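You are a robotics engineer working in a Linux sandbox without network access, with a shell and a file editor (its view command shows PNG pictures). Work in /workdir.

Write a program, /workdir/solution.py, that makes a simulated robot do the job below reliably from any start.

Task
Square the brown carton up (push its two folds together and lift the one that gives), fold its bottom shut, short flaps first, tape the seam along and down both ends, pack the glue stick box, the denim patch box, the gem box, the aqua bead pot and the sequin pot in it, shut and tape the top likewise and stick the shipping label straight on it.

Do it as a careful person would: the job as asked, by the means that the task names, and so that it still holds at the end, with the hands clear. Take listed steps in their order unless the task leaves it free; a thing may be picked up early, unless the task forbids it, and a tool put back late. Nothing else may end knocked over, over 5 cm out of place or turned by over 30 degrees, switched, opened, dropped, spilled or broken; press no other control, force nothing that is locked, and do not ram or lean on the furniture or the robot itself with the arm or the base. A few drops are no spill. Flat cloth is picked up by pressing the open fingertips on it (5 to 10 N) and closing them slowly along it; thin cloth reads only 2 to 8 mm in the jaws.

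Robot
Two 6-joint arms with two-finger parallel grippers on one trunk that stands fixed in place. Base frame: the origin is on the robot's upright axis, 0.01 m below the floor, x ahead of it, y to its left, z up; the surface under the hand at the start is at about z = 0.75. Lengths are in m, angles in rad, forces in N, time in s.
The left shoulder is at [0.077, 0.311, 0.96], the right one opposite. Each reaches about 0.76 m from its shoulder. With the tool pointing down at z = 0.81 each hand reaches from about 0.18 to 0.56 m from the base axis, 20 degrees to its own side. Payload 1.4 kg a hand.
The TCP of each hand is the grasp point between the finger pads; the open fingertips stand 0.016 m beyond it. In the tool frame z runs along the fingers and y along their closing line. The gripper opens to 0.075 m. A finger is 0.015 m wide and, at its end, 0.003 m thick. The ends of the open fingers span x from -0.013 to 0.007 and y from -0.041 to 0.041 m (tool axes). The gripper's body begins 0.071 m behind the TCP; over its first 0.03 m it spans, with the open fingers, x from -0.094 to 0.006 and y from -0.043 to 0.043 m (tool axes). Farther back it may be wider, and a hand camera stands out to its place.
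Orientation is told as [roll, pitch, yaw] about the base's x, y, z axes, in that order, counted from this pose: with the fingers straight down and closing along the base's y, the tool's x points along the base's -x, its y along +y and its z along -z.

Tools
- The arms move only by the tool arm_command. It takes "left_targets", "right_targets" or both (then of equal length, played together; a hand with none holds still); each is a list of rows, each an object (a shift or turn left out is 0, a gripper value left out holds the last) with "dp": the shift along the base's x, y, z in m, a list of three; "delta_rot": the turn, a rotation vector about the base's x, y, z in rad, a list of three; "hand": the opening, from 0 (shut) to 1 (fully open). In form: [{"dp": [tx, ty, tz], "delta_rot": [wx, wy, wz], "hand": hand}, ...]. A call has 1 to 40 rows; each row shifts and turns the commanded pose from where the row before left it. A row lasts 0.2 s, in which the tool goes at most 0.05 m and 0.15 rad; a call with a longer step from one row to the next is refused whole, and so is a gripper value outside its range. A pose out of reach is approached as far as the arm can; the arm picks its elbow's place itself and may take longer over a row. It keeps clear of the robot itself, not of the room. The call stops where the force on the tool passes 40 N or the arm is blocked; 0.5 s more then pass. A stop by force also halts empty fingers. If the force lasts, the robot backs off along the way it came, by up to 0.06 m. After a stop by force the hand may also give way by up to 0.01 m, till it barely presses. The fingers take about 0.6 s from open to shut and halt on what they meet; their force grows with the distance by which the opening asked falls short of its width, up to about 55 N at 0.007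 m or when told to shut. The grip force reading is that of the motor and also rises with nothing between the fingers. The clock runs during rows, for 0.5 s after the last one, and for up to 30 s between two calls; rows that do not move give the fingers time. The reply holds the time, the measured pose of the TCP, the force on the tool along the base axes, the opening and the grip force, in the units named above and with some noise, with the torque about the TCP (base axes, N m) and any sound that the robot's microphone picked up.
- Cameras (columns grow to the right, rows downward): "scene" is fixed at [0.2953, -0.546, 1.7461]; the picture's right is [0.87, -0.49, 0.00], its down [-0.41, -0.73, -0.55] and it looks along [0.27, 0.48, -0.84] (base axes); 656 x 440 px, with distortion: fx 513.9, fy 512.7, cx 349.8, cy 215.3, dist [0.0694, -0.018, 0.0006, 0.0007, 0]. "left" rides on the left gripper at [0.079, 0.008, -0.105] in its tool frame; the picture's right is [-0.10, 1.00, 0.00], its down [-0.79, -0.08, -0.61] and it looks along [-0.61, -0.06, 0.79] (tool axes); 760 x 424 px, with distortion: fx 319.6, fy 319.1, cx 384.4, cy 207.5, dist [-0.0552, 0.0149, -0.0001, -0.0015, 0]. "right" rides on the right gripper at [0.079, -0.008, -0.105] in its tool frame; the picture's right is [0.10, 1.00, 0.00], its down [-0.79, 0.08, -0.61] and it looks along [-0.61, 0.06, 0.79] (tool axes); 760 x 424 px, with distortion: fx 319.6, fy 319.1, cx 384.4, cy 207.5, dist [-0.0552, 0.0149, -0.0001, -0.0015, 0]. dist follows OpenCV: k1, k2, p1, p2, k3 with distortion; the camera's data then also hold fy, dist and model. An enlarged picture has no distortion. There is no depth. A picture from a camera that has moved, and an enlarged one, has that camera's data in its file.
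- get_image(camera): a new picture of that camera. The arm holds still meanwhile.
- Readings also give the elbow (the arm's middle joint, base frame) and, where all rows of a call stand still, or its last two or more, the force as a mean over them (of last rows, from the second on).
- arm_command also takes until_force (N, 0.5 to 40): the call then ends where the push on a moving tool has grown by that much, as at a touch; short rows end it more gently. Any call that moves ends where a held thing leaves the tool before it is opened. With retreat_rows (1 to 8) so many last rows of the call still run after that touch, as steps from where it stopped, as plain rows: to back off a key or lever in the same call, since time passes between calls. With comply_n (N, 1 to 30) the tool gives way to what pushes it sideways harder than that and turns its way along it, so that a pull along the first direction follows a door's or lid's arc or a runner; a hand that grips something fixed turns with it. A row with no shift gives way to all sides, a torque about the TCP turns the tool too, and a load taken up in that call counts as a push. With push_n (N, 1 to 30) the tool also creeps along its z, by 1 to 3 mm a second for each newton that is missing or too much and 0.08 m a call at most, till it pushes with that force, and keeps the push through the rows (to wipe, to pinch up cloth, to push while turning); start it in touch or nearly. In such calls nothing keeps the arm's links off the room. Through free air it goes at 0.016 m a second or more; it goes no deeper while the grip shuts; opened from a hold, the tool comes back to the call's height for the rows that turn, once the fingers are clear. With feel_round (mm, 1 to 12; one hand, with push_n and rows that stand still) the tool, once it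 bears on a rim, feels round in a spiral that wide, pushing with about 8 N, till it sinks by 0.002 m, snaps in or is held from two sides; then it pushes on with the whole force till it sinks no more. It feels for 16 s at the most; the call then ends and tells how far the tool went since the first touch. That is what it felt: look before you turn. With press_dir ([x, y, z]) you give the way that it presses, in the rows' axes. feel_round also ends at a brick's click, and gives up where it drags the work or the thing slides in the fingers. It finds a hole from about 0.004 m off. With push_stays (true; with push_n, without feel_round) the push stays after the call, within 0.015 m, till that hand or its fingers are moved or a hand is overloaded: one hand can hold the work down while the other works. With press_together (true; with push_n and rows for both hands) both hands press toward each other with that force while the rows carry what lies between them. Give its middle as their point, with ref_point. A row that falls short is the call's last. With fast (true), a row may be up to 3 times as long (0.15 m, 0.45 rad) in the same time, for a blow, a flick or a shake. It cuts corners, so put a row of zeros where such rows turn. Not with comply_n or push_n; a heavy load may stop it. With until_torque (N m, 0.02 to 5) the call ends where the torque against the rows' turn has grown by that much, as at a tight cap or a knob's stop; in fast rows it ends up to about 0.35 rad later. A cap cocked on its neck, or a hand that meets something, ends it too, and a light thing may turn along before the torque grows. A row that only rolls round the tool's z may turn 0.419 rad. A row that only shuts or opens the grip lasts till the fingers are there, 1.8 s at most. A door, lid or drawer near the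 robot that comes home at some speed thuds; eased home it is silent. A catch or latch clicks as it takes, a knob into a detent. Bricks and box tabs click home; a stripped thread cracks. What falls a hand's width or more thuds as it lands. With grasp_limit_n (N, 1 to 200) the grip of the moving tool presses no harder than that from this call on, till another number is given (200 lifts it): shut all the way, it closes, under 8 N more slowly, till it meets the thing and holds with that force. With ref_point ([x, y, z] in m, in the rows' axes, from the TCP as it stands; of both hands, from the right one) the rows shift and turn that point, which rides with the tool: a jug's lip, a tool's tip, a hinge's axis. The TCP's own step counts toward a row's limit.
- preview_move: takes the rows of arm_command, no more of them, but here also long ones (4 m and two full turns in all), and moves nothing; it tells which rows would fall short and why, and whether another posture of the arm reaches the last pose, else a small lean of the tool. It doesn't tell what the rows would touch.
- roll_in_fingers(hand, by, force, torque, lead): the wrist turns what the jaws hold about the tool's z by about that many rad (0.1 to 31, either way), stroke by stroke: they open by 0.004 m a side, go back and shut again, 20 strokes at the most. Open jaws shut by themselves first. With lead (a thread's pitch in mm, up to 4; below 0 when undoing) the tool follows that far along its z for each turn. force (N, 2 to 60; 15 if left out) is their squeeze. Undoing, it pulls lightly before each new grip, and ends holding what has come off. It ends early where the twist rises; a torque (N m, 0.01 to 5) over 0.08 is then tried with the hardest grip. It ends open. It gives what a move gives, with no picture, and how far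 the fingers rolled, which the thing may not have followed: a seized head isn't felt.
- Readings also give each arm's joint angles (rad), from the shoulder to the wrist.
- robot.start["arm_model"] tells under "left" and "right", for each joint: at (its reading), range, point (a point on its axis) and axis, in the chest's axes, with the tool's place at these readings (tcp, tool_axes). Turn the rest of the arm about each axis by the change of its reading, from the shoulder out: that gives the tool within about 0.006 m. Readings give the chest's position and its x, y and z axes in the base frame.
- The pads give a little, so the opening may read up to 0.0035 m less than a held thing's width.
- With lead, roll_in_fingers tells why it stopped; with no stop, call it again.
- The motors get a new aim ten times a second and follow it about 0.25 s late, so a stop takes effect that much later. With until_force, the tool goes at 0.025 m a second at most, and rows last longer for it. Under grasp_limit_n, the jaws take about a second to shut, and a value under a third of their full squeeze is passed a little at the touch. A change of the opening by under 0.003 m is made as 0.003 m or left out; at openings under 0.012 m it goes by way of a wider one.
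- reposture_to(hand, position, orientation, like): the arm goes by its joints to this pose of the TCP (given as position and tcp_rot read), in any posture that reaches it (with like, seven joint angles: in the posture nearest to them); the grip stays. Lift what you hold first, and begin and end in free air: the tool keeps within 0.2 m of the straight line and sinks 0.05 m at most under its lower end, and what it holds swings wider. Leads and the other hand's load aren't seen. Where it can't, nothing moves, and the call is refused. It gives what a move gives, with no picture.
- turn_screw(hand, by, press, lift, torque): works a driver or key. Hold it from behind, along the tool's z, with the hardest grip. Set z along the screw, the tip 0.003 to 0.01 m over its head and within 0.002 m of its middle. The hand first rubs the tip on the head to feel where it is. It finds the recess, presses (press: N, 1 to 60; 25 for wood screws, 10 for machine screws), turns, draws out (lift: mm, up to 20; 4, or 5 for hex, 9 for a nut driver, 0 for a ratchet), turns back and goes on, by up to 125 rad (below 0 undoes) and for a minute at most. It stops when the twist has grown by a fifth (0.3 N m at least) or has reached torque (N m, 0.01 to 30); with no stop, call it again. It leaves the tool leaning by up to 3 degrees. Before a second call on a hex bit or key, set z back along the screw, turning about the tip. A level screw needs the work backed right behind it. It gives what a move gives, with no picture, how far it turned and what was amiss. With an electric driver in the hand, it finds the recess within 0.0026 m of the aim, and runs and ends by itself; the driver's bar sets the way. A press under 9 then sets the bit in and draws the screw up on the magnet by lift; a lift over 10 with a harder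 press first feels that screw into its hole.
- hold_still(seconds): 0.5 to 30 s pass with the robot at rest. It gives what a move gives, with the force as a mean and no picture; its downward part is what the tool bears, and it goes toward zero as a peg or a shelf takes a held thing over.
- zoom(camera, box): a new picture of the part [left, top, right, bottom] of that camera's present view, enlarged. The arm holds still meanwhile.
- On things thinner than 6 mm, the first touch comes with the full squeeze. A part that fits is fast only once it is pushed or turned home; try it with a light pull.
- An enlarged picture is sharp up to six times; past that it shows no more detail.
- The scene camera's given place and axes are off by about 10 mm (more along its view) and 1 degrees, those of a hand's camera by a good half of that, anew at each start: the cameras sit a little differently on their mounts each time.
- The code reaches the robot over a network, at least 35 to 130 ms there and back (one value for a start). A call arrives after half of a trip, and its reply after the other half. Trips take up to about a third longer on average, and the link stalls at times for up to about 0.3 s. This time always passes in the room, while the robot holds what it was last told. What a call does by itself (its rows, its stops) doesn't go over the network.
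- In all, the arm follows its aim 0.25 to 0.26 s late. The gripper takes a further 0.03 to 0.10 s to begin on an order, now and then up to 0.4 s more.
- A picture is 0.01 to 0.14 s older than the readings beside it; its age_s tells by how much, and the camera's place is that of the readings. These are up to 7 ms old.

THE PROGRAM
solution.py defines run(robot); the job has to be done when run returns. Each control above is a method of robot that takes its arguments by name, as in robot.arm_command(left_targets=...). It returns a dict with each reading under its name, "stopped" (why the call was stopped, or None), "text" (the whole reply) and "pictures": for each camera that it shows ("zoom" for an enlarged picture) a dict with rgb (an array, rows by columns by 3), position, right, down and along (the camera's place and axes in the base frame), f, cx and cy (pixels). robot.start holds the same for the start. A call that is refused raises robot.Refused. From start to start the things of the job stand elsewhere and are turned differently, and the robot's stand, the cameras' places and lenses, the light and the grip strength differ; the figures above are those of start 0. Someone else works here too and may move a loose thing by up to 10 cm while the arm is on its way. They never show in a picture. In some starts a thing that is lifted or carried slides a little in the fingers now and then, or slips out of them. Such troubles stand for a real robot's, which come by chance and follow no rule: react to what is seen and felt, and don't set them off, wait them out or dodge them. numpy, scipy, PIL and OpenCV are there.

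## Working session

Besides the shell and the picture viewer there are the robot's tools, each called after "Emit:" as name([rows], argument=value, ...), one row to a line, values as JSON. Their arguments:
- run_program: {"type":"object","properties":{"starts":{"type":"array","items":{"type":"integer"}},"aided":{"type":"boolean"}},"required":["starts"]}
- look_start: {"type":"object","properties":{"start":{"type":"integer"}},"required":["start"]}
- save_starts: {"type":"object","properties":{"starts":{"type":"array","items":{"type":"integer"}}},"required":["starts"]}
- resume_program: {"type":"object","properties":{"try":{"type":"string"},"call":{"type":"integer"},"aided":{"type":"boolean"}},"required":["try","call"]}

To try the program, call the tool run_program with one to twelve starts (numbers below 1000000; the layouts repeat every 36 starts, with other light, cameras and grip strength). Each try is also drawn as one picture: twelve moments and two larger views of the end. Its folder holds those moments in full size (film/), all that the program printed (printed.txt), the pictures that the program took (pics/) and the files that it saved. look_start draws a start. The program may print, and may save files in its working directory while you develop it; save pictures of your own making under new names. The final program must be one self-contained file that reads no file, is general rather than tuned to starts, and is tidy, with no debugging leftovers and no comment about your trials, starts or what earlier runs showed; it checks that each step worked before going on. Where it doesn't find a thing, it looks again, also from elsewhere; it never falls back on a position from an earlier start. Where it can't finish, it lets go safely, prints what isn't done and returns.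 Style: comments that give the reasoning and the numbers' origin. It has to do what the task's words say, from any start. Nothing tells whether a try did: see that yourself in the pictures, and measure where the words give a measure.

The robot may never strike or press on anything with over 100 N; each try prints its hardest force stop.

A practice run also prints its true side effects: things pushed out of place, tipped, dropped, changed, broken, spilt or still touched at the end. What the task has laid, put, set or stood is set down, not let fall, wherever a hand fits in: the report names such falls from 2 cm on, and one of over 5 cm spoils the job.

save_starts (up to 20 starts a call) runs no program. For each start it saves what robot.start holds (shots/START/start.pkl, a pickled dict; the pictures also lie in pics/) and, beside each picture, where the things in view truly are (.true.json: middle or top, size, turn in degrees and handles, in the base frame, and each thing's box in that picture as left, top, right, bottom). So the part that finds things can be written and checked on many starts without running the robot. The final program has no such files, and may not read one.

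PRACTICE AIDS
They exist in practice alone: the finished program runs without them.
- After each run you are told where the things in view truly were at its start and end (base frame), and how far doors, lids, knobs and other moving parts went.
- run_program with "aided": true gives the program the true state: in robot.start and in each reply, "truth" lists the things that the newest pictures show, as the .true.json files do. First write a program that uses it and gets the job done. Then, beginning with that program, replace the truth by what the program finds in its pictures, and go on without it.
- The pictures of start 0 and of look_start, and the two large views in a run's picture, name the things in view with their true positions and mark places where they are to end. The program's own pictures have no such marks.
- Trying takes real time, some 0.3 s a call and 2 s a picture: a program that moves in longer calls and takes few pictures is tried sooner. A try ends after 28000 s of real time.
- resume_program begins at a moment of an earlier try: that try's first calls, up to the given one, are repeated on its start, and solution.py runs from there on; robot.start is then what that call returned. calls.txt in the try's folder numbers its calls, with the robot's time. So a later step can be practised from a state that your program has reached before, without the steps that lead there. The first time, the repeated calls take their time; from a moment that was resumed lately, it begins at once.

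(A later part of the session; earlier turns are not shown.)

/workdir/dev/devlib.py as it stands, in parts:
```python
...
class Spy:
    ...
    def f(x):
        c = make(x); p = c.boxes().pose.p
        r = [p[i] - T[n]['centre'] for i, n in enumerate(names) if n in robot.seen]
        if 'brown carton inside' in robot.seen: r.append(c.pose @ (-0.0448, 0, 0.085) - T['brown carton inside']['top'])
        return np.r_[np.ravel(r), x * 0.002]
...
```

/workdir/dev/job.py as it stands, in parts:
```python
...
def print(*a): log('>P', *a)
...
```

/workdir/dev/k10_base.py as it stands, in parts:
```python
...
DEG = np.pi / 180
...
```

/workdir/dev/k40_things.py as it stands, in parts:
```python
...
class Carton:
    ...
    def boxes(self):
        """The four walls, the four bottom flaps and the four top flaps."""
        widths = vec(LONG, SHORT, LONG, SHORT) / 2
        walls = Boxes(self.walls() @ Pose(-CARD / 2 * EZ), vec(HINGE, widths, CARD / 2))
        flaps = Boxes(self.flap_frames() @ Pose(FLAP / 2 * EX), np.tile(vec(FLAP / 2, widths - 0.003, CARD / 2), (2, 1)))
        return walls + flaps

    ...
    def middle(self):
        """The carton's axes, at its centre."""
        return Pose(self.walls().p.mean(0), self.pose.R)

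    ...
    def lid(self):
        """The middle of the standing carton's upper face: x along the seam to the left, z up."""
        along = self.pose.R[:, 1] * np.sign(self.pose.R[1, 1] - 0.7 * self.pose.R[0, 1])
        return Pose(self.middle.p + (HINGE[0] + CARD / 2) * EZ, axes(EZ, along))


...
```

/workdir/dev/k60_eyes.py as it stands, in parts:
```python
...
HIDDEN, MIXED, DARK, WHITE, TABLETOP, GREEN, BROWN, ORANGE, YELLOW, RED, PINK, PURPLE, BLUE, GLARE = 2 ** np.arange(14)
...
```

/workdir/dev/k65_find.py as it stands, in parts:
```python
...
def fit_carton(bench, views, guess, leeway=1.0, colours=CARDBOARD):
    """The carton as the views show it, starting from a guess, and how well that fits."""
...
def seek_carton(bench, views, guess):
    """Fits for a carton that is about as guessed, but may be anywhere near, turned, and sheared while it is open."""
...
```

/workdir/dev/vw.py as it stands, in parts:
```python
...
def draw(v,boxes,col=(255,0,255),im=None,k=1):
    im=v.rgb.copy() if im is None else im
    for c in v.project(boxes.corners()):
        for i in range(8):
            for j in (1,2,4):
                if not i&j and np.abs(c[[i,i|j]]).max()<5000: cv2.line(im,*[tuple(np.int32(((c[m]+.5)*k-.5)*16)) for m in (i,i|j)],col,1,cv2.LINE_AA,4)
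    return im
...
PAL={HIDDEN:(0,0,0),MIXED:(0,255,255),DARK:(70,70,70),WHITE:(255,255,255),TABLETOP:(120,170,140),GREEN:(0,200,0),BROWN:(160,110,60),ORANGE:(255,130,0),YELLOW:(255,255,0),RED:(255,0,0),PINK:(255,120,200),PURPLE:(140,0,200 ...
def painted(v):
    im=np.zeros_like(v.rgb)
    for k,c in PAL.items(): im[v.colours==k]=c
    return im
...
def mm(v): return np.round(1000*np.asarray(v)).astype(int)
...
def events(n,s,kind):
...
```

```bash
cd /workdir && cat dev/k85_pack.py dev/k95_main.py; cat dev/X dev/Q
```

```text
# ----------------------------------------------------------------------------
# Packing
# ----------------------------------------------------------------------------
ITEM_GRIP = 12.0
# Two rows along the carton. The fingers' roots leave no room to set anything nearer to a long wall.
SLOTS = {"aqua bead pot": (-0.087, -0.034), "gem box": (-0.074, 0.036), "sequin pot": (-0.03, -0.034),
         "glue stick box": (0.03, 0.037), "denim patch box": (0.056, -0.033)}


def carton_floor(bench):
    return Pose(vec(*bench.carton.lid.p[:2], bench.table + 2 * CARD), bench.carton.lid.R)


def opening_for(name):
    return min(ITEM_SIZES[name][1] + 0.026, FULL_OPENING)


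def slanted(grips, angles, opening):
    """The jaws may close at a slant, since the thing rights itself; the lower fingertip has to stay over the ground."""
    return grips.turned(angles[:, None] * EX).shifted(np.outer(np.maximum(TIP[2] + 0.002 + opening / 2 * np.abs(angles) - grips.p[:, 2], 0), EZ))


def item_grips(bench, name, steepest, choices):
    """Ways to pick a thing up, each with each of some other `choices`: the hand's pose, the grip, its lean, the choice and the cost."""
    long, wide, high = ITEM_SIZES[name]
    turn, lean, slant, along, choice = grid(
        np.arange(0, 360, 20 if long == wide else 180) * DEG, np.arange(-20, steepest + 1, 5) * DEG,
        np.linspace(-1, 1, 7) * (12 if "pot" in name else 18) * DEG, [0] if "pot" in name else np.linspace(-1, 1, 7) * (long / 2 - 0.014), choices)
    grips = Pose(vec(along, 0, max(0.02, high - 0.012)), down(0, lean))
    picks = bench.places[name] @ planar(0, 0, 0, turn) @ slanted(grips, slant, opening_for(name))
    return picks, grips, lean, choice, (slant / 0.2) ** 2 + (along / 0.04) ** 2 + lean**2


def plan_packing(bench, name):
    wide, (x, y), floor = ITEM_SIZES[name][1], SLOTS[ITEM_OF[name]], carton_floor(bench)
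    pick, grip, lean, inward, cost = item_grips(bench, name, 40, vec(3, 8, 13) * DEG)
    put = floor @ planar(x, y, 0, np.pi) @ slanted(grip, -np.sign(y) * inward, wide)
    # On the way in, hand and camera keep to the middle; up there the arm reaches only with a leaning hand, the more so the farther off.
    root = floor.inv() @ ARM_ROOT[LEFT]
    least, aside = np.interp(length(root[:2]), (0.46, 0.57), (0.3, 0.7)), 0.6 * unit(root)[1]
    entry = [floor @ Pose(vec(-0.09 * np.sin(a), -0.07 * b, z), down(np.pi, a, b))
             for a, b, z in ((np.maximum(lean, least + 0.3), aside, 0.215), (np.maximum(lean, least), 0.6 * aside, 0.11))]
    strokes = stacked([pick.shifted(0.05 * EZ), pick, *entry, put.shifted(0.04 * EZ), put], 1)
    score, plan = bench.weigh({LEFT: (strokes, cost + (inward / 0.25) ** 2)}, {LEFT: [opening_for(name) - 0.01] * 2 + [wide - 0.01] * 4},
                              touched=(CARTON, name, BOARD), alone=True)
    return score, (plan,)


def plan_fetching(bench, name):
    """Scored plan for moving a thing to a free place within easy reach, wholly on the board or wholly off it."""
    x, y, yaw = grid(np.arange(0.3, 0.55, 0.015), np.arange(0.1, 0.55, 0.015), np.arange(-60, 91, 30) * DEG)
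    points = planar(x, y, bench.table, yaw)[:, None] @ border(*ITEM_SIZES[name][:2], 0)
    off_board = bench.things([BOARD]).distance(points)
    on_board = off_board.max(1) < 0.001
    places = planar(x, y, bench.table + BOARD_HEIGHT * on_board, yaw)
    costs = (((x - 0.42) / 0.08) ** 2 + ((y - 0.36) / 0.2) ** 2 + 0.2 * yaw**2 + crowding(bench.without(name).without(BOARD), points, 0.04)
             + excess(bench.carton.boxes().distance(points).min(1), 0.12, -0.03) + footing(bench, places.p + 0.03 * EX))
    place = places[np.where(on_board | (off_board.min(1) > 0.025), costs, np.inf).argmin()]
    pick, grip, _, turn, cost = item_grips(bench, name, 60, (0, np.pi))
    put = place @ planar(0, 0, 0, turn) @ grip
    strokes = stacked([pick.shifted(0.05 * EZ), pick, put.shifted(0.05 * EZ), put], 1)
    score, plan = bench.weigh({LEFT: (strokes, cost)}, {LEFT: opening_for(name) - 0.01}, touched=(name, BOARD), alone=True)
    return score, (plan, place)


def rate_putting(bench, name):
    """How well a thing would go in, if it lay within easy reach."""
    return plan_packing(bench.supposing(places={name: planar(0.42, 0.38, bench.table + 0.05, np.pi / 2)}), name)[0]


def rate_packing(bench):
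    return plan_bend(bench, bench.carton.left_to_right(SHORT_WALLS), OUTWARD)[0] + sum(rate_putting(bench, item) for item in ITEMS) / 2


def packing_wish(x, y, yaw):
    return ((x - 0.42) / 0.05) ** 2 + (y / 0.08) ** 2 + ((yaw - 40) / 30) ** 2


def move_item(bench, name, what, make_plan):
    """Take a thing and set it down as the plan says, and go back the way that the hand came. Returns the plan's details."""
    arms, wide = bench.arms, ITEM_SIZES[name][1]
    plan, *details = approach(bench, name, f"{what} the {name}", lambda: [make_plan(bench, name)], opening_for(name))
    stroke = plan[LEFT]
    bench.take(LEFT, name, stroke[1], wide - 0.001, ITEM_GRIP)
    bench.travel({LEFT: stroke[2]})
    arms.move({LEFT: stroke[2:-1]}, speed=0.06)
    arms.settle(LEFT, tolerance=0.003, tries=2)
    arms.move({LEFT: stroke[-1]}, speed=0.04)
    bench.check_hold(LEFT)
    require(arms.pose(LEFT).p[2] - stroke[-1].p[2] < 0.045, f"the {name} did not go down")
    bench.forget_hold(LEFT)
    arms.jaws({LEFT: wide + 0.008})
    arms.move({LEFT: stroke[-2:1:-1]}, speed=0.08)
    return details


def draw_nearer(bench, name):
    """Hook the shut fingertips behind a thing that is too far to grip, and pull it toward the left arm."""
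    def plans():
        place, (long, wide, high) = bench.places[name], ITEM_SIZES[name]
        out = unit((place.p - ARM_ROOT[LEFT]) * (1, 1, 0))
        out = out if long == wide else place.R[:, 1] * np.sign(place.R[:, 1] @ out)
        tips = place.p + np.outer(wide / 2 + vec(0.025, 0.025, -0.085, -0.075), out) + np.outer(0.009 + vec(0.05, 0, 0, 0.05), EZ)
        cost = tilt(ATTITUDES) ** 2 + 2 * dot(ATTITUDES[..., 0], out) ** 2 + excess(overhang(ATTITUDES, -out), 0.55, 0.2)
        score, plan = bench.weigh({LEFT: (Pose(tips, ATTITUDES[:, None]) @ Pose(-TIP), cost)}, {LEFT: 0}, touched=(name, BOARD), alone=True)
        return [(score, (plan,))]

    stroke = approach(bench, name, f"reach the {name}", plans, 0)[0][LEFT]
    bench.arms.settle(LEFT)
    for pose in stroke[1:]:
        bench.arms.move({LEFT: pose}, speed=0.04)
    find(bench, name, stroke[2].p)


def pack_item(bench, name):
    """Where the thing is hard to get at, the carton is first carried away from it or the thing is brought nearer."""
    def awkwardness():
        return plan_packing(bench, name)[0] - rate_putting(bench, name)

    if bench.carton.boxes().distance(bench.places[name].p) < 0.12 and awkwardness() > 4:
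        bring_carton(bench, TOP, lambda there: plan_packing(there, name)[0] + rate_packing(there), packing_wish)
    if awkwardness() > 4 and plan_fetching(bench, name)[0] > 4:
        draw_nearer(bench, name)
    if awkwardness() > max(plan_fetching(bench, name)[0] + 1, 3):
        bench.places[name], = move_item(bench, name, "fetch", plan_fetching)
    move_item(bench, name, "pack", plan_packing)
    bench.packed.add(ITEM_OF[name])
    find_carton(bench)


def shown_inside(bench, items):
    """Those of the items that show in the carton: by their colour or, the upright pots in the order given, by a lid."""
    floor, cell = carton_floor(bench), 0.002
    view, = bench.look(floor.p, {RIGHT: EZ}, 0.36)
    bench.arms.jaws({RIGHT: 0})  # for a second picture, of what the open fingers hide
    second, = bench.views(RIGHT)
    pixels = view.project(floor @ vec(np.arange(-LONG / 2, LONG / 2, cell)[:, None], np.arange(-SHORT / 2, SHORT / 2, cell), 0.03))
    first, second = [(sample(each.colours, pixels, HIDDEN), sample(each.rgb[..., 1], pixels, 0)) for each in (view, second)]
    seen, light = np.where(first[0] == HIDDEN, second, first)
    seen[(seen == ORANGE) & (light > 1.6 * np.median(light[seen & CARDBOARD > 0]))] = YELLOW  # the walls' brown light tints it
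    coloured = {item: ndimage.binary_opening(seen & colour > 0, np.ones((2, 2))) for item, colour in ITEM_COLOURS.items()}
    boxes = np.any([cv2.morphologyEx(np.uint8(mask), cv2.MORPH_CLOSE, np.ones((25, 25))) for mask in coloured.values()], 0)
    lids = ndimage.binary_opening((seen & (PALE | MIXED) > 0) & ~boxes, np.ones((5, 5))).sum() * cell**2 / (np.pi * 0.024**2)
    shown = [item for item in items if coloured[item].sum() > 60]  # an eighth of a box's rim
    return shown + [item for item in items if "pot" in item and item not in shown][:int(lids + 0.7)]


def take_stock(bench):
    """Look into the carton, and on the table for whatever is neither there nor in a known place."""
    gone = sorted(set(ITEMS) - set(map(ITEM_OF.get, bench.places)), key=lambda item: item not in bench.packed)
    inside = shown_inside(bench, gone)
    bench.packed.update(inside)
    for item in set(gone) - set(inside):
        spots = np.linspace(*bench.last_ways[item], 3)[:2]
        views = sum((look_about(bench, near, eyes, 0.6) for near in spots for eyes in VIEWPOINTS), [])
        if locate(bench, [item + how for how in WAYS_TO_LIE], views, spots[1], 0.5):
            name, place = bench.places.popitem()
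            bench.packed.add(item)
            if (np.abs(carton_floor(bench).inv() @ place.p)[:2] > (LONG / 2, SHORT / 2)).any():
                bench.places[name] = place
                bench.packed.remove(item)


def pack(bench):
    if not bench.packed:
        bring_carton(bench, TOP, rate_packing, packing_wish)
    if bench.carton.flaps[TOP, SHORT_WALLS].max() > -12 * DEG:
        # The hand with its camera is nearly as long as the carton, so the short flaps have to make way.
        bend_flaps(bench, [bench.carton.left_to_right(SHORT_WALLS)], OUTWARD)
    while waiting := [name for name in bench.places if name in ITEM_OF]:
        pack_item(bench, min(waiting, key=lambda name: plan_packing(bench, name)[0]))
    take_stock(bench)
    require(bench.packed == set(ITEMS), "not all things are in the carton")


# ----------------------------------------------------------------------------
# The job
# ----------------------------------------------------------------------------
def taping_wish(x, y, yaw):
    """The left hand fits beside the gun only with the seam at a slant, which grows with the carton's place to the left."""
    return ((x - 0.445) / 0.03) ** 2 + ((y + 0.05) / 0.06) ** 2 + ((yaw - 54 - 120 * y) / 7) ** 2


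def rate_closing(bench):
    folded = bench.carton.sheared(np.pi / 2).changed(flaps={(bench.carton.up, SHORT_WALLS): 85 * DEG})
    return rate_taping(bench.supposing(carton=folded)) + plan_tuck(bench.supposing(carton=folded))[0]


def fold_short_flaps(bench, end):
    if bench.carton.up is None:
        square_up(bench)
    bring_carton(bench, end, lambda there: plan_fold(there, 125 * DEG)[0] + rate_closing(there), taping_wish)
    # One that is more than some 15 degrees short of level jams the long flaps.
    for depth, enough in ((125, 77), (130, 77), (130, 74), (None, 72)):
        if bench.carton.flaps[end, SHORT_WALLS].min() > enough * DEG:
            return
        require(depth, "a short flap springs back")
        if plan_fold(bench, depth * DEG)[0] > 3:
            bring_carton(bench, end, lambda there: plan_fold(there, depth * DEG)[0], wish_to_stay(bench))
        was_jammed = depth > 125 and bench.carton.flaps[end, SHORT_WALLS].min() < 45 * DEG
        if bench.carton.flaps[end, LONG_WALLS].max() > (1 if was_jammed else 7) * DEG and bench.carton.flaps[end, SHORT_WALLS].min() < 15 * DEG:
            bend_flaps(bench, [dict(zip(SIDES, LONG_WALLS[::order])) for order in (1, -1)], APART)
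        # Pushed by fingertips, the open tube would shear until its short flaps stand between the long ones.
        for wall in SHORT_WALLS if end == BOTTOM else ():
            if bench.carton.flaps[end, wall] < 15 * DEG:
                bend_flaps(bench, [{side: wall} for side in SIDES], INWARD)
        fold_pair(bench, depth * DEG)


def shut_long_flaps(bench, end):
    if bench.carton.flaps[end, LONG_WALLS].max() < 20 * DEG and bench.carton.flaps[end, SHORT_WALLS].min() < 72 * DEG:
        fold_short_flaps(bench, end)
    bring_carton(bench, end, rate_closing, taping_wish)
    for wall in LONG_WALLS:
        if (angle := bench.carton.flaps[end, wall] / DEG) < -15:
            bend_flaps(bench, [{side: wall} for side in SIDES], (*np.linspace(angle, 25, 4)[1:], 0))
    fold_long_flaps(bench)
    require(bench.carton.flaps[end, LONG_WALLS].min() > 40 * DEG, "a long flap stayed up")


def tape(bench, end):
    if bench.carton.up != end or bench.carton.flaps[end, LONG_WALLS].min() < 40 * DEG:
        shut_long_flaps(bench, end)
    if rate_taping(bench) > 4:
        bring_carton(bench, None, rate_taping, taping_wish)
    tape_seam(bench)


JOB = [("finding the things", survey), ("laying the tape gun ready", park_gun), ("squaring the carton up", square_up),
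       ("folding the short bottom flaps", lambda bench: fold_short_flaps(bench, BOTTOM)),
       ("folding the long bottom flaps", lambda bench: shut_long_flaps(bench, BOTTOM)),
       ("taping the bottom", lambda bench: tape(bench, BOTTOM)), ("turning the carton over", roll_over), ("packing", pack),
       ("folding the short top flaps", lambda bench: fold_short_flaps(bench, TOP)),
       ("folding the long top flaps", lambda bench: shut_long_flaps(bench, TOP)),
       ("taping the top", lambda bench: tape(bench, TOP)), ("sticking the label on", stick_label)]
TIDYING = "putting the tape gun back", return_gun
TRIES = 7


@contextlib.contextmanager
def reporting(what):
    """Whatever goes wrong, a failed check, a refusal or a fit without data, the hands still have to be brought to safety."""
    try:
        yield
    except Exception as trouble:
        print(f"While {what}: {trouble}.")


def back_off(bench):
    """Stop pushing, put back what is held, let go and bring both hands to rest, as far as that goes."""
    arms = bench.arms
    for side in SIDES:
        with reporting("easing off"):
            arms.press({side: ZERO})
        arms.anchor(side)
        with contextlib.suppress(Failed):
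            bench.check_hold(side)
    for side in sorted(SIDES, key=lambda side: side in bench.held):
        with reporting("letting go"):
            if not len(bench.load[side]):
                arms.jaws({side: min(arms.opening(side) + 0.03, FULL_OPENING) if arms.opening(side) > 0.001 else 0.01})
            bench.withdraw(side)
        with reporting("backing off"):
            if side in bench.held:
                bench.set_down(side, bench.held[side][2])
            bench.rest(side)


def look_again(bench):
    """After a mishap, see how the carton stands and where anything that was lost has got to."""
    require(not bench.held, "a hand is still full")
    find_carton(bench)
    if GUN not in bench.places:
        find(bench, GUN, *bench.last_ways[GUN])
    for name in set(ITEM_OF) - set(ITEMS):  # one that has tipped over is easily mistaken, and may roll
        bench.places.pop(name, None)
    if set(ITEMS) - set(map(ITEM_OF.get, bench.places)) - bench.packed:
        take_stock(bench)


def attempt(bench, what, step):
    bench.arms.berth = 0.0
    for again in range(TRIES):
        with reporting(what):
            if again and step is not survey:
                look_again(bench)
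            step(bench)
            return True
        back_off(bench)
    return False


def run(robot):
    bench = Bench(robot)
    left_over = list(itertools.dropwhile(lambda step: attempt(bench, *step), JOB))
    if bench.gun_home is not None and not attempt(bench, *TIDYING):
        left_over.append(TIDYING)
    back_off(bench)
    print("Not done: " + ", ".join(what for what, _ in left_over) + "." if left_over else "The carton is packed, taped and labelled.")
#!/bin/bash
# X run start step [step2]: the '>' lines of a step
f=/workdir/runs/$(printf %03d $1)_start$2/log.txt
awk -v a=$3 -v z=${4:-$3} '/^> STEP/{on=($3>=a&&$3<=z)} on' $f | grep -E "${G:-^>}" | sed -E 's/  +/ /g; s/\[ /[/g; s/\| seen.*[0-9] (BAD)?/\1/; s/0\./\./g' | cut -c1-${W:-150}
#!/bin/bash
W=${W:-230} /workdir/dev/P "$@" | grep -v repo | sed -E 's/ r\[[-0-9 ]*\]//g; s/ w\.0//g; s/ W=[0-9.]*$//; s/\| seen.*//'
```

```bash
cd /workdir && W=190 dev/X 78 1023 5 7 | head -60
```

```text
> STEP 5 #434 t=899
> #439 locate tape gun True [7 -1 0] 0
> tape the seam 4.6
> #453 gun roller [-3 1 -3] handle err [9 4 -10]
> #499 C (.467,-.023,53) up0 c91 90,94,90,97 1,0,1,1 | moved d[17 -19 1] r4 c-1 f7@3 
> STEP 6 #499 t=1039
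> turn the carton over 3.4
> #513 C (.467,-.023,53) up0 c91 90,94,90,97 1,0,1,1 | moved d[-4 -1 1] r1 c-2 f7@3 
> #513 has_moved carton
> turn the carton over 3.2
> #527 C (.467,-.023,53) up0 c91 90,94,90,97 1,0,1,1 | moved d[-4 -2 1] r1 c-1 f7@3 
> #527 has_moved carton
> turn the carton over 3.5
> #560 C (.523,-.015,24) up0 c91 90,93,90,97 -0,-0,1,1 | moved d[73 35 48] r90 c-1 f7@3 BAD 
> STEP 7 #560 t=1177
> slide the carton 21.9
> #588 C (.535,.014,29) up0 c91 90,93,90,97 -12,-0,0,2 | moved d[-33 10 48] r90 c1 f7@3 BAD the carton can't be made out
>P While packing: the carton can't be made out.
> #607 C (.535,.014,29) up0 c91 90,93,90,97 -0,-2,1,2 | moved d[-43 -22 48] r90 c-1 f7@3 BAD 
> slide the carton 14.8
> #627 C (.549,.041,35) up0 c91 90,93,90,97 -3,0,-3,2 | moved d[-30 3 48] r90 c2 f7@3 BAD 
> #627 has_moved carton
>P While packing: the carton has got to where it is hard to reach.
> #651 C (.549,.041,35) up0 c91 90,93,90,97 -0,0,-0,2 | moved d[-38 -27 48] r90 c2 f7@3 BAD the carton can't be made out
>P While packing: the carton can't be made out.
> #675 C (.549,.041,35) up0 c91 90,93,90,97 -0,0,-5,2 | moved d[-42 -29 48] r90 c1 f7@3 BAD the carton can't be made out
>P While packing: the carton can't be made out.
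> #699 C (.549,.041,35) up0 c91 90,93,90,97 -0,0,-2,2 | moved d[-41 -29 48] r90 c1 f7@3 BAD the carton can't be made out
>P While packing: the carton can't be made out.
> #723 C (.549,.041,35) up0 c91 90,93,90,97 -0,0,-5,2 | moved d[-41 -29 48] r90 c1 f7@3 BAD the carton can't be made out
>P While packing: the carton can't be made out.
> #749 C (.549,.041,35) up0 c91 90,93,90,97 -0,0,-3,2 | moved d[-42 -29 48] r90 c1 f7@3 BAD the carton can't be made out
>P While packing: the carton can't be made out.
> GAVE UP 7
```

```bash
cd /workdir && sed -n '/^def plan_roll\|^def roll/,$p' dev/k70_carton.py | head -120; grep -n '^def ' dev/k70_carton.py | tr '\n' ' ' | cut -c1-1200
```

```text
def plan_roll(bench, wall, shift, turn):
    """Scored plan for rolling the upturned carton onto a long `wall`, to end shifted and turned about the vertical."""
    carton, start = bench.carton, bench.carton.middle
    way_round = 1 if wall == BACK_WALL else -1
    shape, axis = carton.boxes().at(start.inv()), start.R[:, 1] * way_round
    edge, hinge = vec(HINGE[0] + FLAP, 0, way_round * (SHORT / 2 + CARD)), vec(-0.022, 0, -way_round * 0.06)
    end = carton.put(start.turned(axis * np.pi / 2).turned(turn * EZ).shifted(shift), bench.table).middle
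    # Held there, it hangs tipped by some 30 degrees. Once it is well past the dead point of 43, its edge slides back.
    early = end.shifted(-0.055 * end.R[:, 0])
    landing = early.turned(np.outer(vec(-60, -40, -19) * DEG, rot(EZ, turn) @ axis), early @ edge)
    hanging = start.turned(30 * DEG * axis, start @ hinge)
    hanging = hanging.shifted((bench.table + 0.025 - (hanging @ edge)[2]) * EZ)
    way = stacked([start, start, hanging, landing[0].shifted(0.025 * EZ), *landing, end, end])
    cost = (crowding(bench, way[2:, None] @ shape.balls()[:, :3], 0.025).max() + footing(bench, early @ edge + 0.05 * EX)
            + footing(bench, end.p) + turn**2)
    gaps = np.r_[0.035, np.zeros(len(way) - 2), 0.035]
    turned = rot(EZ, turn * (np.arange(len(way)) > 2) * vec(0, 0.5, 1)[:, None, None]) @ ATTITUDES[:, None]
    turned = turned.reshape(-1, len(way), 3, 3)
    options, inward = {}, {}
    for side, short in carton.left_to_right(SHORT_WALLS).items():
        out = 1 if short == LEFT_WALL else -1
        inward[side] = -out * way.R[..., 1]
        tips = Pose(way @ (hinge + out * vec(0, LONG / 2 + CARD + gaps, 0)), turned)
        options[side] = tips @ Pose(-TIP), cost / 2 + 3 * (1 - dot(turned[..., 2], inward[side]).min(-1))
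    pushes = {side: PINCH_FORCE * inward[side] * (gaps == 0)[:, None] for side in SIDES}
    score, plan = bench.weigh(options, dict.fromkeys(SIDES, 0), [shape.at(pose) for pose in way], pushes=pushes)
    lying = carton.put(end, bench.table)
    if score < HOPELESS:  # from there it has to be stood up by a flap
        score += min(rate_standing_up(bench.supposing(carton=lying), TOP), 3)
    return score, (plan, pushes, lying)


def roll_over(bench):
    """Two shut fingertips on the short walls make a hinge, by which the carton is rolled over its lower edge."""
    arms = bench.arms
    if bench.carton.up != BOTTOM:
        return

    def plans():
        middle, yaw = bench.carton.middle.p, bench.carton.lid.yaw - np.pi / 2
        far = max(LONG_WALLS, key=lambda wall: bench.carton.walls().p[wall, 0])
        return [plan_roll(bench, far, vec(x - middle[0], y, 0), to * DEG - yaw) for x, y, to in zip(*grid((0.45, 0.5), (-0.03, 0.02), (0, 25)))]

    plan, pushes, lying = approach(bench, CARTON, "turn the carton over", plans, 0)
    arms.settle(*SIDES, tolerance=0.004, tries=2)
    arms.move(step_of(plan, 1), speed=0.04)
    before, bench.carton = bench.carton, lying
    for k in range(1, len(plan[LEFT]) - 1):
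        arms.move(step_of(plan, k), speed=0.05, push=step_of(pushes, k))
    arms.press(dict.fromkeys(SIDES, ZERO))
    arms.move(step_of(plan, -1), speed=0.06)
    find_carton(bench, before)
    require(bench.carton.up != BOTTOM, "the carton fell back")
20:def plan_unfolding(bench, follow): 50:def square_up(bench): 91:def upright(x, y, yaw, end): 96:def crowding(bench, points, gap): 101:def footing(bench, middle): 106:def flap_grips(width): 113:def plan_carries(bench, goal, cost, end): 134:def grip_flaps(bench, plan): 142:def carry_by_flap(bench, goals, end): 155:def plan_shoves(bench, way, spot, inward): 173:def shove_carton(bench, rate, wish): 208:def plan_slide(bench, goal, cost): 231:def slide_carton(bench, goals): 246:def choose_site(bench, posture, rate, wish): 263:def wish_to_stay(bench): 268:def rate_standing_up(bench, end): 273:def bring_carton(bench, end, rate, wish): 294:def plan_roll(bench, wall, shift, turn): 326:def roll_over(bench): 
```

```bash
cd /workdir && dev/Q 78 1023 526 562 | cut -c1-200; grep -n "up" dev/devlib.py | cut -c1-220; W=190 dev/X 78 1032 6 6; sed -n 15,100p dev/k40_things.py
```

```text
#528 | L[.347 .148 1.076] e[1 -1 -4] F[1 -1 1]
#529 | R[.27 -.461 1.018] e[0 -1 -2] F[1 1 3] w75.0
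#530 | L[.296 .033 .89 ] e[0 -1 -5] F[2 0 5] C[.423, -.097, .874] y-37 lb=97
#531 | R[.269 -.46 1.018] e[-1 0 -2] F[1 1 3]
#532 | R[.562 -.18 .892] e[-1 -2 -5] F[-14 3 -1] C[.423, -.097, .874] y-37 lb=97 rb=94
#533 | R[.565 -.178 .896] e[1 0 -1] F[-10 3 0]
#534 | L[.326 .01 .897] e[1 -3 1] F[-7 7 3] | R[.543 -.161 .896] e[7 -4 -1] F[14 -6 -2] C[.426, -.097, .874] y-37 lb=97 rb=94
#535 | L[.326 .012 .895] e[1 -1 -1] F[-17 13 0] | R[.544 -.161 .896] e[9 -4 -1] F[8 -7 -1] C[.425, -.097, .874] y-37 lb=97 rb=94
#536 | L[.319 .019 .945] e[-6 6 -29] F[-11 8 -9] | R[.535 -.154 .978] e[0 3 3] F[12 -7 -5] C[.411, -.102, .954] y-37 t116 lb=97 rb=93
#537 | L[.267 .03 .942] e[-5 10 -33] F[-2 3 -2] | R[.375 -.227 .983] e[-4 5 8] F[11 -11 1] C[.295, -.12, .944] y-67 t108 lb=97 rb=93
#538 | L[.264 .025 .927] e[-8 5 -22] F[-7 9 5] | R[.382 -.228 .963] e[3 3 13] F[6 -8 4] C[.297, -.124, .929] y-63 t105 lb=97 rb=93
#539 | L[.328 .056 .925] e[-12 4 -28] F[-15 12 -3] | R[.449 -.194 .964] e[2 6 10] F[-1 -10 0] C[.362, -.093, .932] y-62 t106 lb=97 rb=93
#540 | L[.412 .088 .925] e[3 4 -5] F[-15 13 0] | R[.52 -.172 .935] e[4 -4 4] F[-4 -13 2] C[.435, -.063, .924] y-66 t110 lb=97 rb=93
#541 | L[.413 .088 .881] e[3 4 -6] F[-5 9 6] | R[.526 -.169 .897] e[8 -2 9] F[4 -13 6] C[.451, -.056, .874] y-66 lb=97 rb=93
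#542 | L[.413 .086 .883] e[3 2 -5] F[1 1 3] | R[.524 -.169 .896] e[6 -2 8] F[-6 0 1]
#543 | L[.397 .113 .884] e[2 -2 -3] F[6 -4 -5] | R[.532 -.199 .884] e[0 0 -4] F[-10 4 1]
#544 | L[.325 .122 1.024] e[2 -3 -3] F[3 1 -5] C[.451, -.056, .874] y-66 lb=97 rb=93
#545 | L[.324 .123 1.024] e[2 -2 -4] F[0 1 -1] w75.0
#546 | R[.342 -.224 1.046] e[-3 0 -3] F[7 1 6]
#547 | R[.345 -.224 1.047] e[-1 0 -3] F[6 0 5] w75.0
#551 | L[.354 .034 1.096] e[3 -7 -5] F[1 8 -5] w75.0
#552 | R[.373 -.088 1.115] e[-1 -1 -3] F[-7 -3 -6] w75.0
#556 | L[.517 .196 1.039] e[1 -1 -5] F[-12 0 -6] w75.0
#557 | R[.527 -.22 1.017] e[2 0 -7] F[-11 7 -2] w75.0
> #560 C (.523,-.015,24) up0 c91 90,93,90,97 -0,-0,1,1 | moved d[73 35 48] r90 c-1 f7@3 
> STEP 7 #560 t=1177
> slide the carton 21.9
- left margin .97 z[.25 -.43 -.87] cam[-.87 -.5 0. ] -> z[.25 -.43 -.87] cam[-.87 -.5 0. ]
- right margin .79 z[.56 .16 -.81] cam[-.79 .39 -.47] -> z[.56 .16 -.81] cam[-.79 .39 -.47]
#561 | L[.522 .195 1.041] e[5 -2 -3] F[-9 0 -5]
#562 | L[.507 .14 .809] e[0 -1 -3] F[-1 -2 3] C[.451, -.056, .874] y-66 lb=97 rb=93
5:np.set_printoptions(precision=3, suppress=True, linewidth=220)
60:                        s += f" | {side[0].upper()}{P.p}"
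118:        spy.truth = {**h['truth'], **spy.truth}; ROOT_SHIFT.update(h.get('root', {})); JOINT_ZERO.update(h['offset'])
145:    if isinstance(o, (list, tuple)): return type(o)(plain(v) for v in o)
149:    if isinstance(o, tuple) and len(o) == 3 and isinstance(o[0], str) and o[0] == 'OBJ':
150:        x = object.__new__(globals()[o[1]]); vars(x).update(unplain(o[2])); return x
152:    if isinstance(o, (list, tuple)): return type(o)(unplain(v) for v in o)
164:        if getattr(robot, 'saved', None): self.robot = robot; vars(self).update(unplain(robot.saved))
191:def standing(x, y, yaw, up):
193:    return Pose((x, y, 0), rot(EZ, yaw) @ rot(EY, np.pi / 2 if up == BOTTOM else -np.pi / 2))
> STEP 6 #577 t=1152
> #603 C (.499,-.079,26) upNone c90 90,97,90,92 0,-0,1,-0 | moved d[-1 0 0] r1 c1 f7@1 
class Carton:
    """Four walls that shear as a parallelogram, with a flap at each end of each.

    The frame sits in the middle of the front wall's inner face, which is the wall that the flat carton
    lies on: x points to the top end, y to the left wall and z into the carton. `corner` is the angle
    between front and left wall. `flaps[end][wall]` is 0 in line with the wall and pi/2 when shut.
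    """

    def __init__(self, pose, corner=2 * DEG, flaps=np.zeros((2, 4))):
        self.pose, self.corner, self.flaps = pose, corner, np.array(flaps, float)

    def changed(self, pose=None, corner=None, flaps=()):
        other = Carton(self.pose if pose is None else pose, self.corner if corner is None else corner, self.flaps)
        for which, angle in dict(flaps).items():
            other.flaps[which] = angle
        return other

    def sheared(self, corner):
        """With another corner angle: about its middle if it stands, else on the wall that it lies on."""
        other, lowest = self.changed(corner=corner), self.walls().p[:, 2].argmin()
        if self.up is None:
            return other.changed(self.walls()[lowest] @ other.walls()[lowest].inv() @ self.pose)
        return other.changed(self.pose.shifted(self.middle.p - other.middle.p))

    def put(self, middle, height):
        """With its middle over and turned like `middle`, and its lowest point at that height. Lying, it presses the flaps under it flat."""
        other = self.changed(middle @ self.middle.inv() @ self.pose)
        stiff = other.boxes()[:4 if abs(middle.R[2, 0]) < 0.05 else None]
        return other.changed(other.pose.shifted((height - stiff.corners()[..., 2].min()) * EZ))

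    def left_to_right(self, walls):
        return dict(zip(SIDES, sorted(walls, key=lambda wall: -self.walls().p[wall, 1])))

    def walls(self):
        """Frames like the carton's own, in the middle of each wall's inner face."""
        side = SHORT * vec(0, -np.cos(self.corner), np.sin(self.corner))
        middles = [ZERO, (side - LONG * EY) / 2, side, (side + LONG * EY) / 2]
        return self.pose @ Pose(middles, rot(-EX, vec(0, self.corner, np.pi, np.pi + self.corner)))

    def flap_frames(self):
        """Frames [end][wall] in the middle of each crease: x along the flap, z out of its inner face."""
        end = vec(-1, 1)[:, None]
        turn = rot(EZ, vec(np.pi, 0)[:, None]) @ rot(-EY, self.flaps)
        return self.walls() @ Pose(vec(end * HINGE, 0, -CARD / 2), turn)

    def boxes(self):
        """The four walls, the four bottom flaps and the four top flaps."""
        widths = vec(LONG, SHORT, LONG, SHORT) / 2
        walls = Boxes(self.walls() @ Pose(-CARD / 2 * EZ), vec(HINGE, widths, CARD / 2))
        flaps = Boxes(self.flap_frames() @ Pose(FLAP / 2 * EX), np.tile(vec(FLAP / 2, widths - 0.003, CARD / 2), (2, 1)))
        return walls + flaps

    @property
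    def middle(self):
        """The carton's axes, at its centre."""
        return Pose(self.walls().p.mean(0), self.pose.R)

    @property
    def is_flat(self):
        return self.corner < 10 * DEG

    @property
    def is_open(self):
        """Whether it stands with its upper long flaps up, so that one can see into it."""
        return self.up is not None and self.flaps[self.up, LONG_WALLS].max() < 25 * DEG

    @property
    def up(self):
        """The end that points up; None if the carton lies on a wall."""
        return None if abs(self.pose.R[2, 0]) < 0.7 else int(self.pose.R[2, 0] > 0)

    @property
    def lid(self):
        """The middle of the standing carton's upper face: x along the seam to the left, z up."""
        along = self.pose.R[:, 1] * np.sign(self.pose.R[1, 1] - 0.7 * self.pose.R[0, 1])
        return Pose(self.middle.p + (HINGE[0] + CARD / 2) * EZ, axes(EZ, along))


# The tape gun's frame lies on the table under the roll's hub, x along the handle toward the roller.
GUN_HANDLE = Boxes.spanning((-0.188, -0.06, -0.038, -0.016, 0.015, 0.044))
GUN_SHAPE = GUN_HANDLE + Boxes.spanning((-0.054, 0.054, -0.04, 0.04, 0, 0.058), (-0.04, 0.04, -0.054, 0.054, 0, 0.058),
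                                        (0.04, 0.119, -0.07, -0.01, 0, 0.058))
ROLLER, ROLLER_RADIUS = vec(0.106, -0.057, 0.029), 0.0125
GUN_WEIGHT, GUN_CENTRE = 3.7, vec(-0.01, -0.012, 0.025)
LABEL_LONG, LABEL_WIDE = 0.114, 0.076
LABEL_CORNERS = vec(*grid((-LABEL_LONG / 2, LABEL_LONG / 2), (-LABEL_WIDE / 2, LABEL_WIDE / 2)), 0)
```

```bash
cd /workdir && cat dev/ev.py; python3 dev/ev.py 78 1023:560
```

```text
# ev.py run start call [scale] : the views of the event that ends at that call
import sys
exec(open('/workdir/dev/vw.py').read())
rows=[]
for a in sys.argv[2:]:
    s,call=map(int,a.split(':')); n=int(sys.argv[1])
    E=pickle.load(open(rundir(n,s)+'/events.pkl','rb')); L=pickle.load(open(rundir(n,s)+'/views.pkl','rb'))
    e=min(E,key=lambda e:abs(e['n']-call)); ns={x['n'] for x in L[e['views'][0]:e['views'][1]]} if e['n']==call else {x['n'] for x in [x for x in L if x['n']<=call][-2:]}
    V=run_views(n,s,lambda x:x['n'] in ns)[:2]
    rows.append(np.hstack([v.rgb for v in (V*2)[:2]]))
cv2.imwrite('/workdir/dev/m.png',cv2.resize(np.vstack(rows),None,fx=float(os.environ.get('K',.7)),fy=float(os.environ.get('K',.7)),interpolation=cv2.INTER_AREA)[...,::-1])
```

View /workdir/dev/m.png

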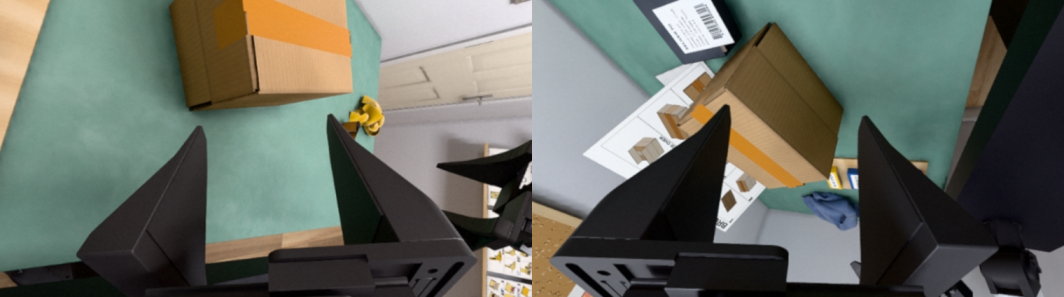

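```bash
cd /workdir && cat > /tmp/s6.py <<'E'
exec(open('/workdir/dev/vw.py').read())
PAL[GLARE]=(255,220,255)
E=list(events(78,1023,'carton'))
before=[e for e,_ in E if e['n']==527][0]['got']
e,load=[x for x in E if x[0]['n']==560][0]; print(e.keys()); b,V=load()
def d(c): return f"{mm(c.middle.p)} up{c.up} y{c.lid.yaw/DEG:.0f} c{c.corner/DEG:.0f} {np.int32(c.flaps/DEG).ravel()}"
print('before',d(before)); print('got',d(e['got'])); print('state',d(b.carton))
lying=b.carton
for k in (2,4,6):
    c,q=fit_carton(b,V[:k],lying); print(k,'plain',d(c),round(q,2))
    for g in (lying,before):
        c,q=max(seek_carton(b,V[:k],g),key=lambda f:f[1]); print('   seek',d(c),round(q,2))
ims=[cv2.resize(draw(v,e['got'].boxes()[:4],im=painted(v)),None,fx=.55,fy=.55) for v in V]
cv2.imwrite('dev/m.png',np.vstack([np.hstack(ims[0::2]),np.hstack(ims[1::2])])[...,::-1])
E
python3 /tmp/s6.py; grep -n "^#536\|^#537" -B2 runs/078_start1023/log.txt | cut -c1-330; grep -n "PINCH_FORCE =" dev/k*.py
```

```text
dict_keys(['kind', 'n', 'views', 'exp', 'guesses', 'got', 'truth', 'step'])
before [473 -20 868] up0 y144 c92 [90 90 90 90 -5  0  0  0]
got [568   4 822] upNone y114 c90 [ 90  90  90  90 -11   0   0   3]
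state [568   4 822] upNone y114 c90 [ 90  90  90  90 -11   0   0   3]
2 plain [569   4 822] upNone y114 c91 [90 90 90 90 -9  0  0  3] 0.64
   seek [529  64 822] upNone y-154 c91 [ 90  90  90  90 -25   0  -9  -3] 0.65
   seek [532 -11 868] up0 y114 c92 [90 90 90 90 -5  0  0  0] 0.75
4 plain [568   4 822] upNone y114 c90 [ 90  90  90  90 -12   2   0   2] 0.7
   seek [568   3 822] upNone y114 c90 [ 90  90  90  90 -13   2   0   2] 0.71
   seek [526 -14 868] up0 y115 c91 [90 90 90 90 -5  0  0  0] 0.65
6 plain [567   4 822] upNone y114 c90 [ 90  90  90  90 -11   0   0   3] 0.66
   seek [567   4 822] upNone y114 c90 [ 90  90  90  90 -12   1   0   3] 0.66
   seek [525 -14 868] up0 y114 c92 [90 90 90 90 -5  0  0  0] 0.66
543-#534 arm_ t=1127.8 | L[0.326 0.01  0.897] e[ 1 -3  1] r[-1  0 -1] F[-7  7  3] w0.0 | R[ 0.543 -0.161  0.896] e[ 7 -4 -1] r[ 1 -2  0] F[14 -6 -2] w0.0 C[0.426, -0.097, 0.874] y-37 t90 fb=90 lb=97 rb=94 W=91.2
544-#535 arm_ t=1129.2 | L[0.326 0.012 0.895] e[ 1 -1 -1] r[0 0 0] F[-17  13   0] w0.0 | R[ 0.544 -0.161  0.896] e[ 9 -4 -1] r[ 0 -2  0] F[ 8 -7 -1] w0.0 C[0.425, -0.097, 0.874] y-37 t90 fb=90 lb=97 rb=94 W=91.2
545:#536 arm_ t=1131.8 | L[0.319 0.019 0.945] e[ -6   6 -29] r[ 5  4 -2] F[-11   8  -9] w0.0 | R[ 0.535 -0.154  0.978] e[0 3 3] r[1 1 0] F[12 -7 -5] w0.0 C[0.411, -0.102, 0.954] y-37 t116 bb=90 fb=90 lb=97 rb=93 W=91.2
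546:#537 arm_ t=1136.3 | L[0.267 0.03  0.942] e[ -5  10 -33] r[5 5 1] F[-2  3 -2] w0.0 | R[ 0.375 -0.227  0.983] e[-4  5  8] r[3 1 0] F[ 11 -11   1] w0.0 C[0.295, -0.12, 0.944] y-67 t108 bb=90 fb=90 lb=97 rb=93 W=91.2
```

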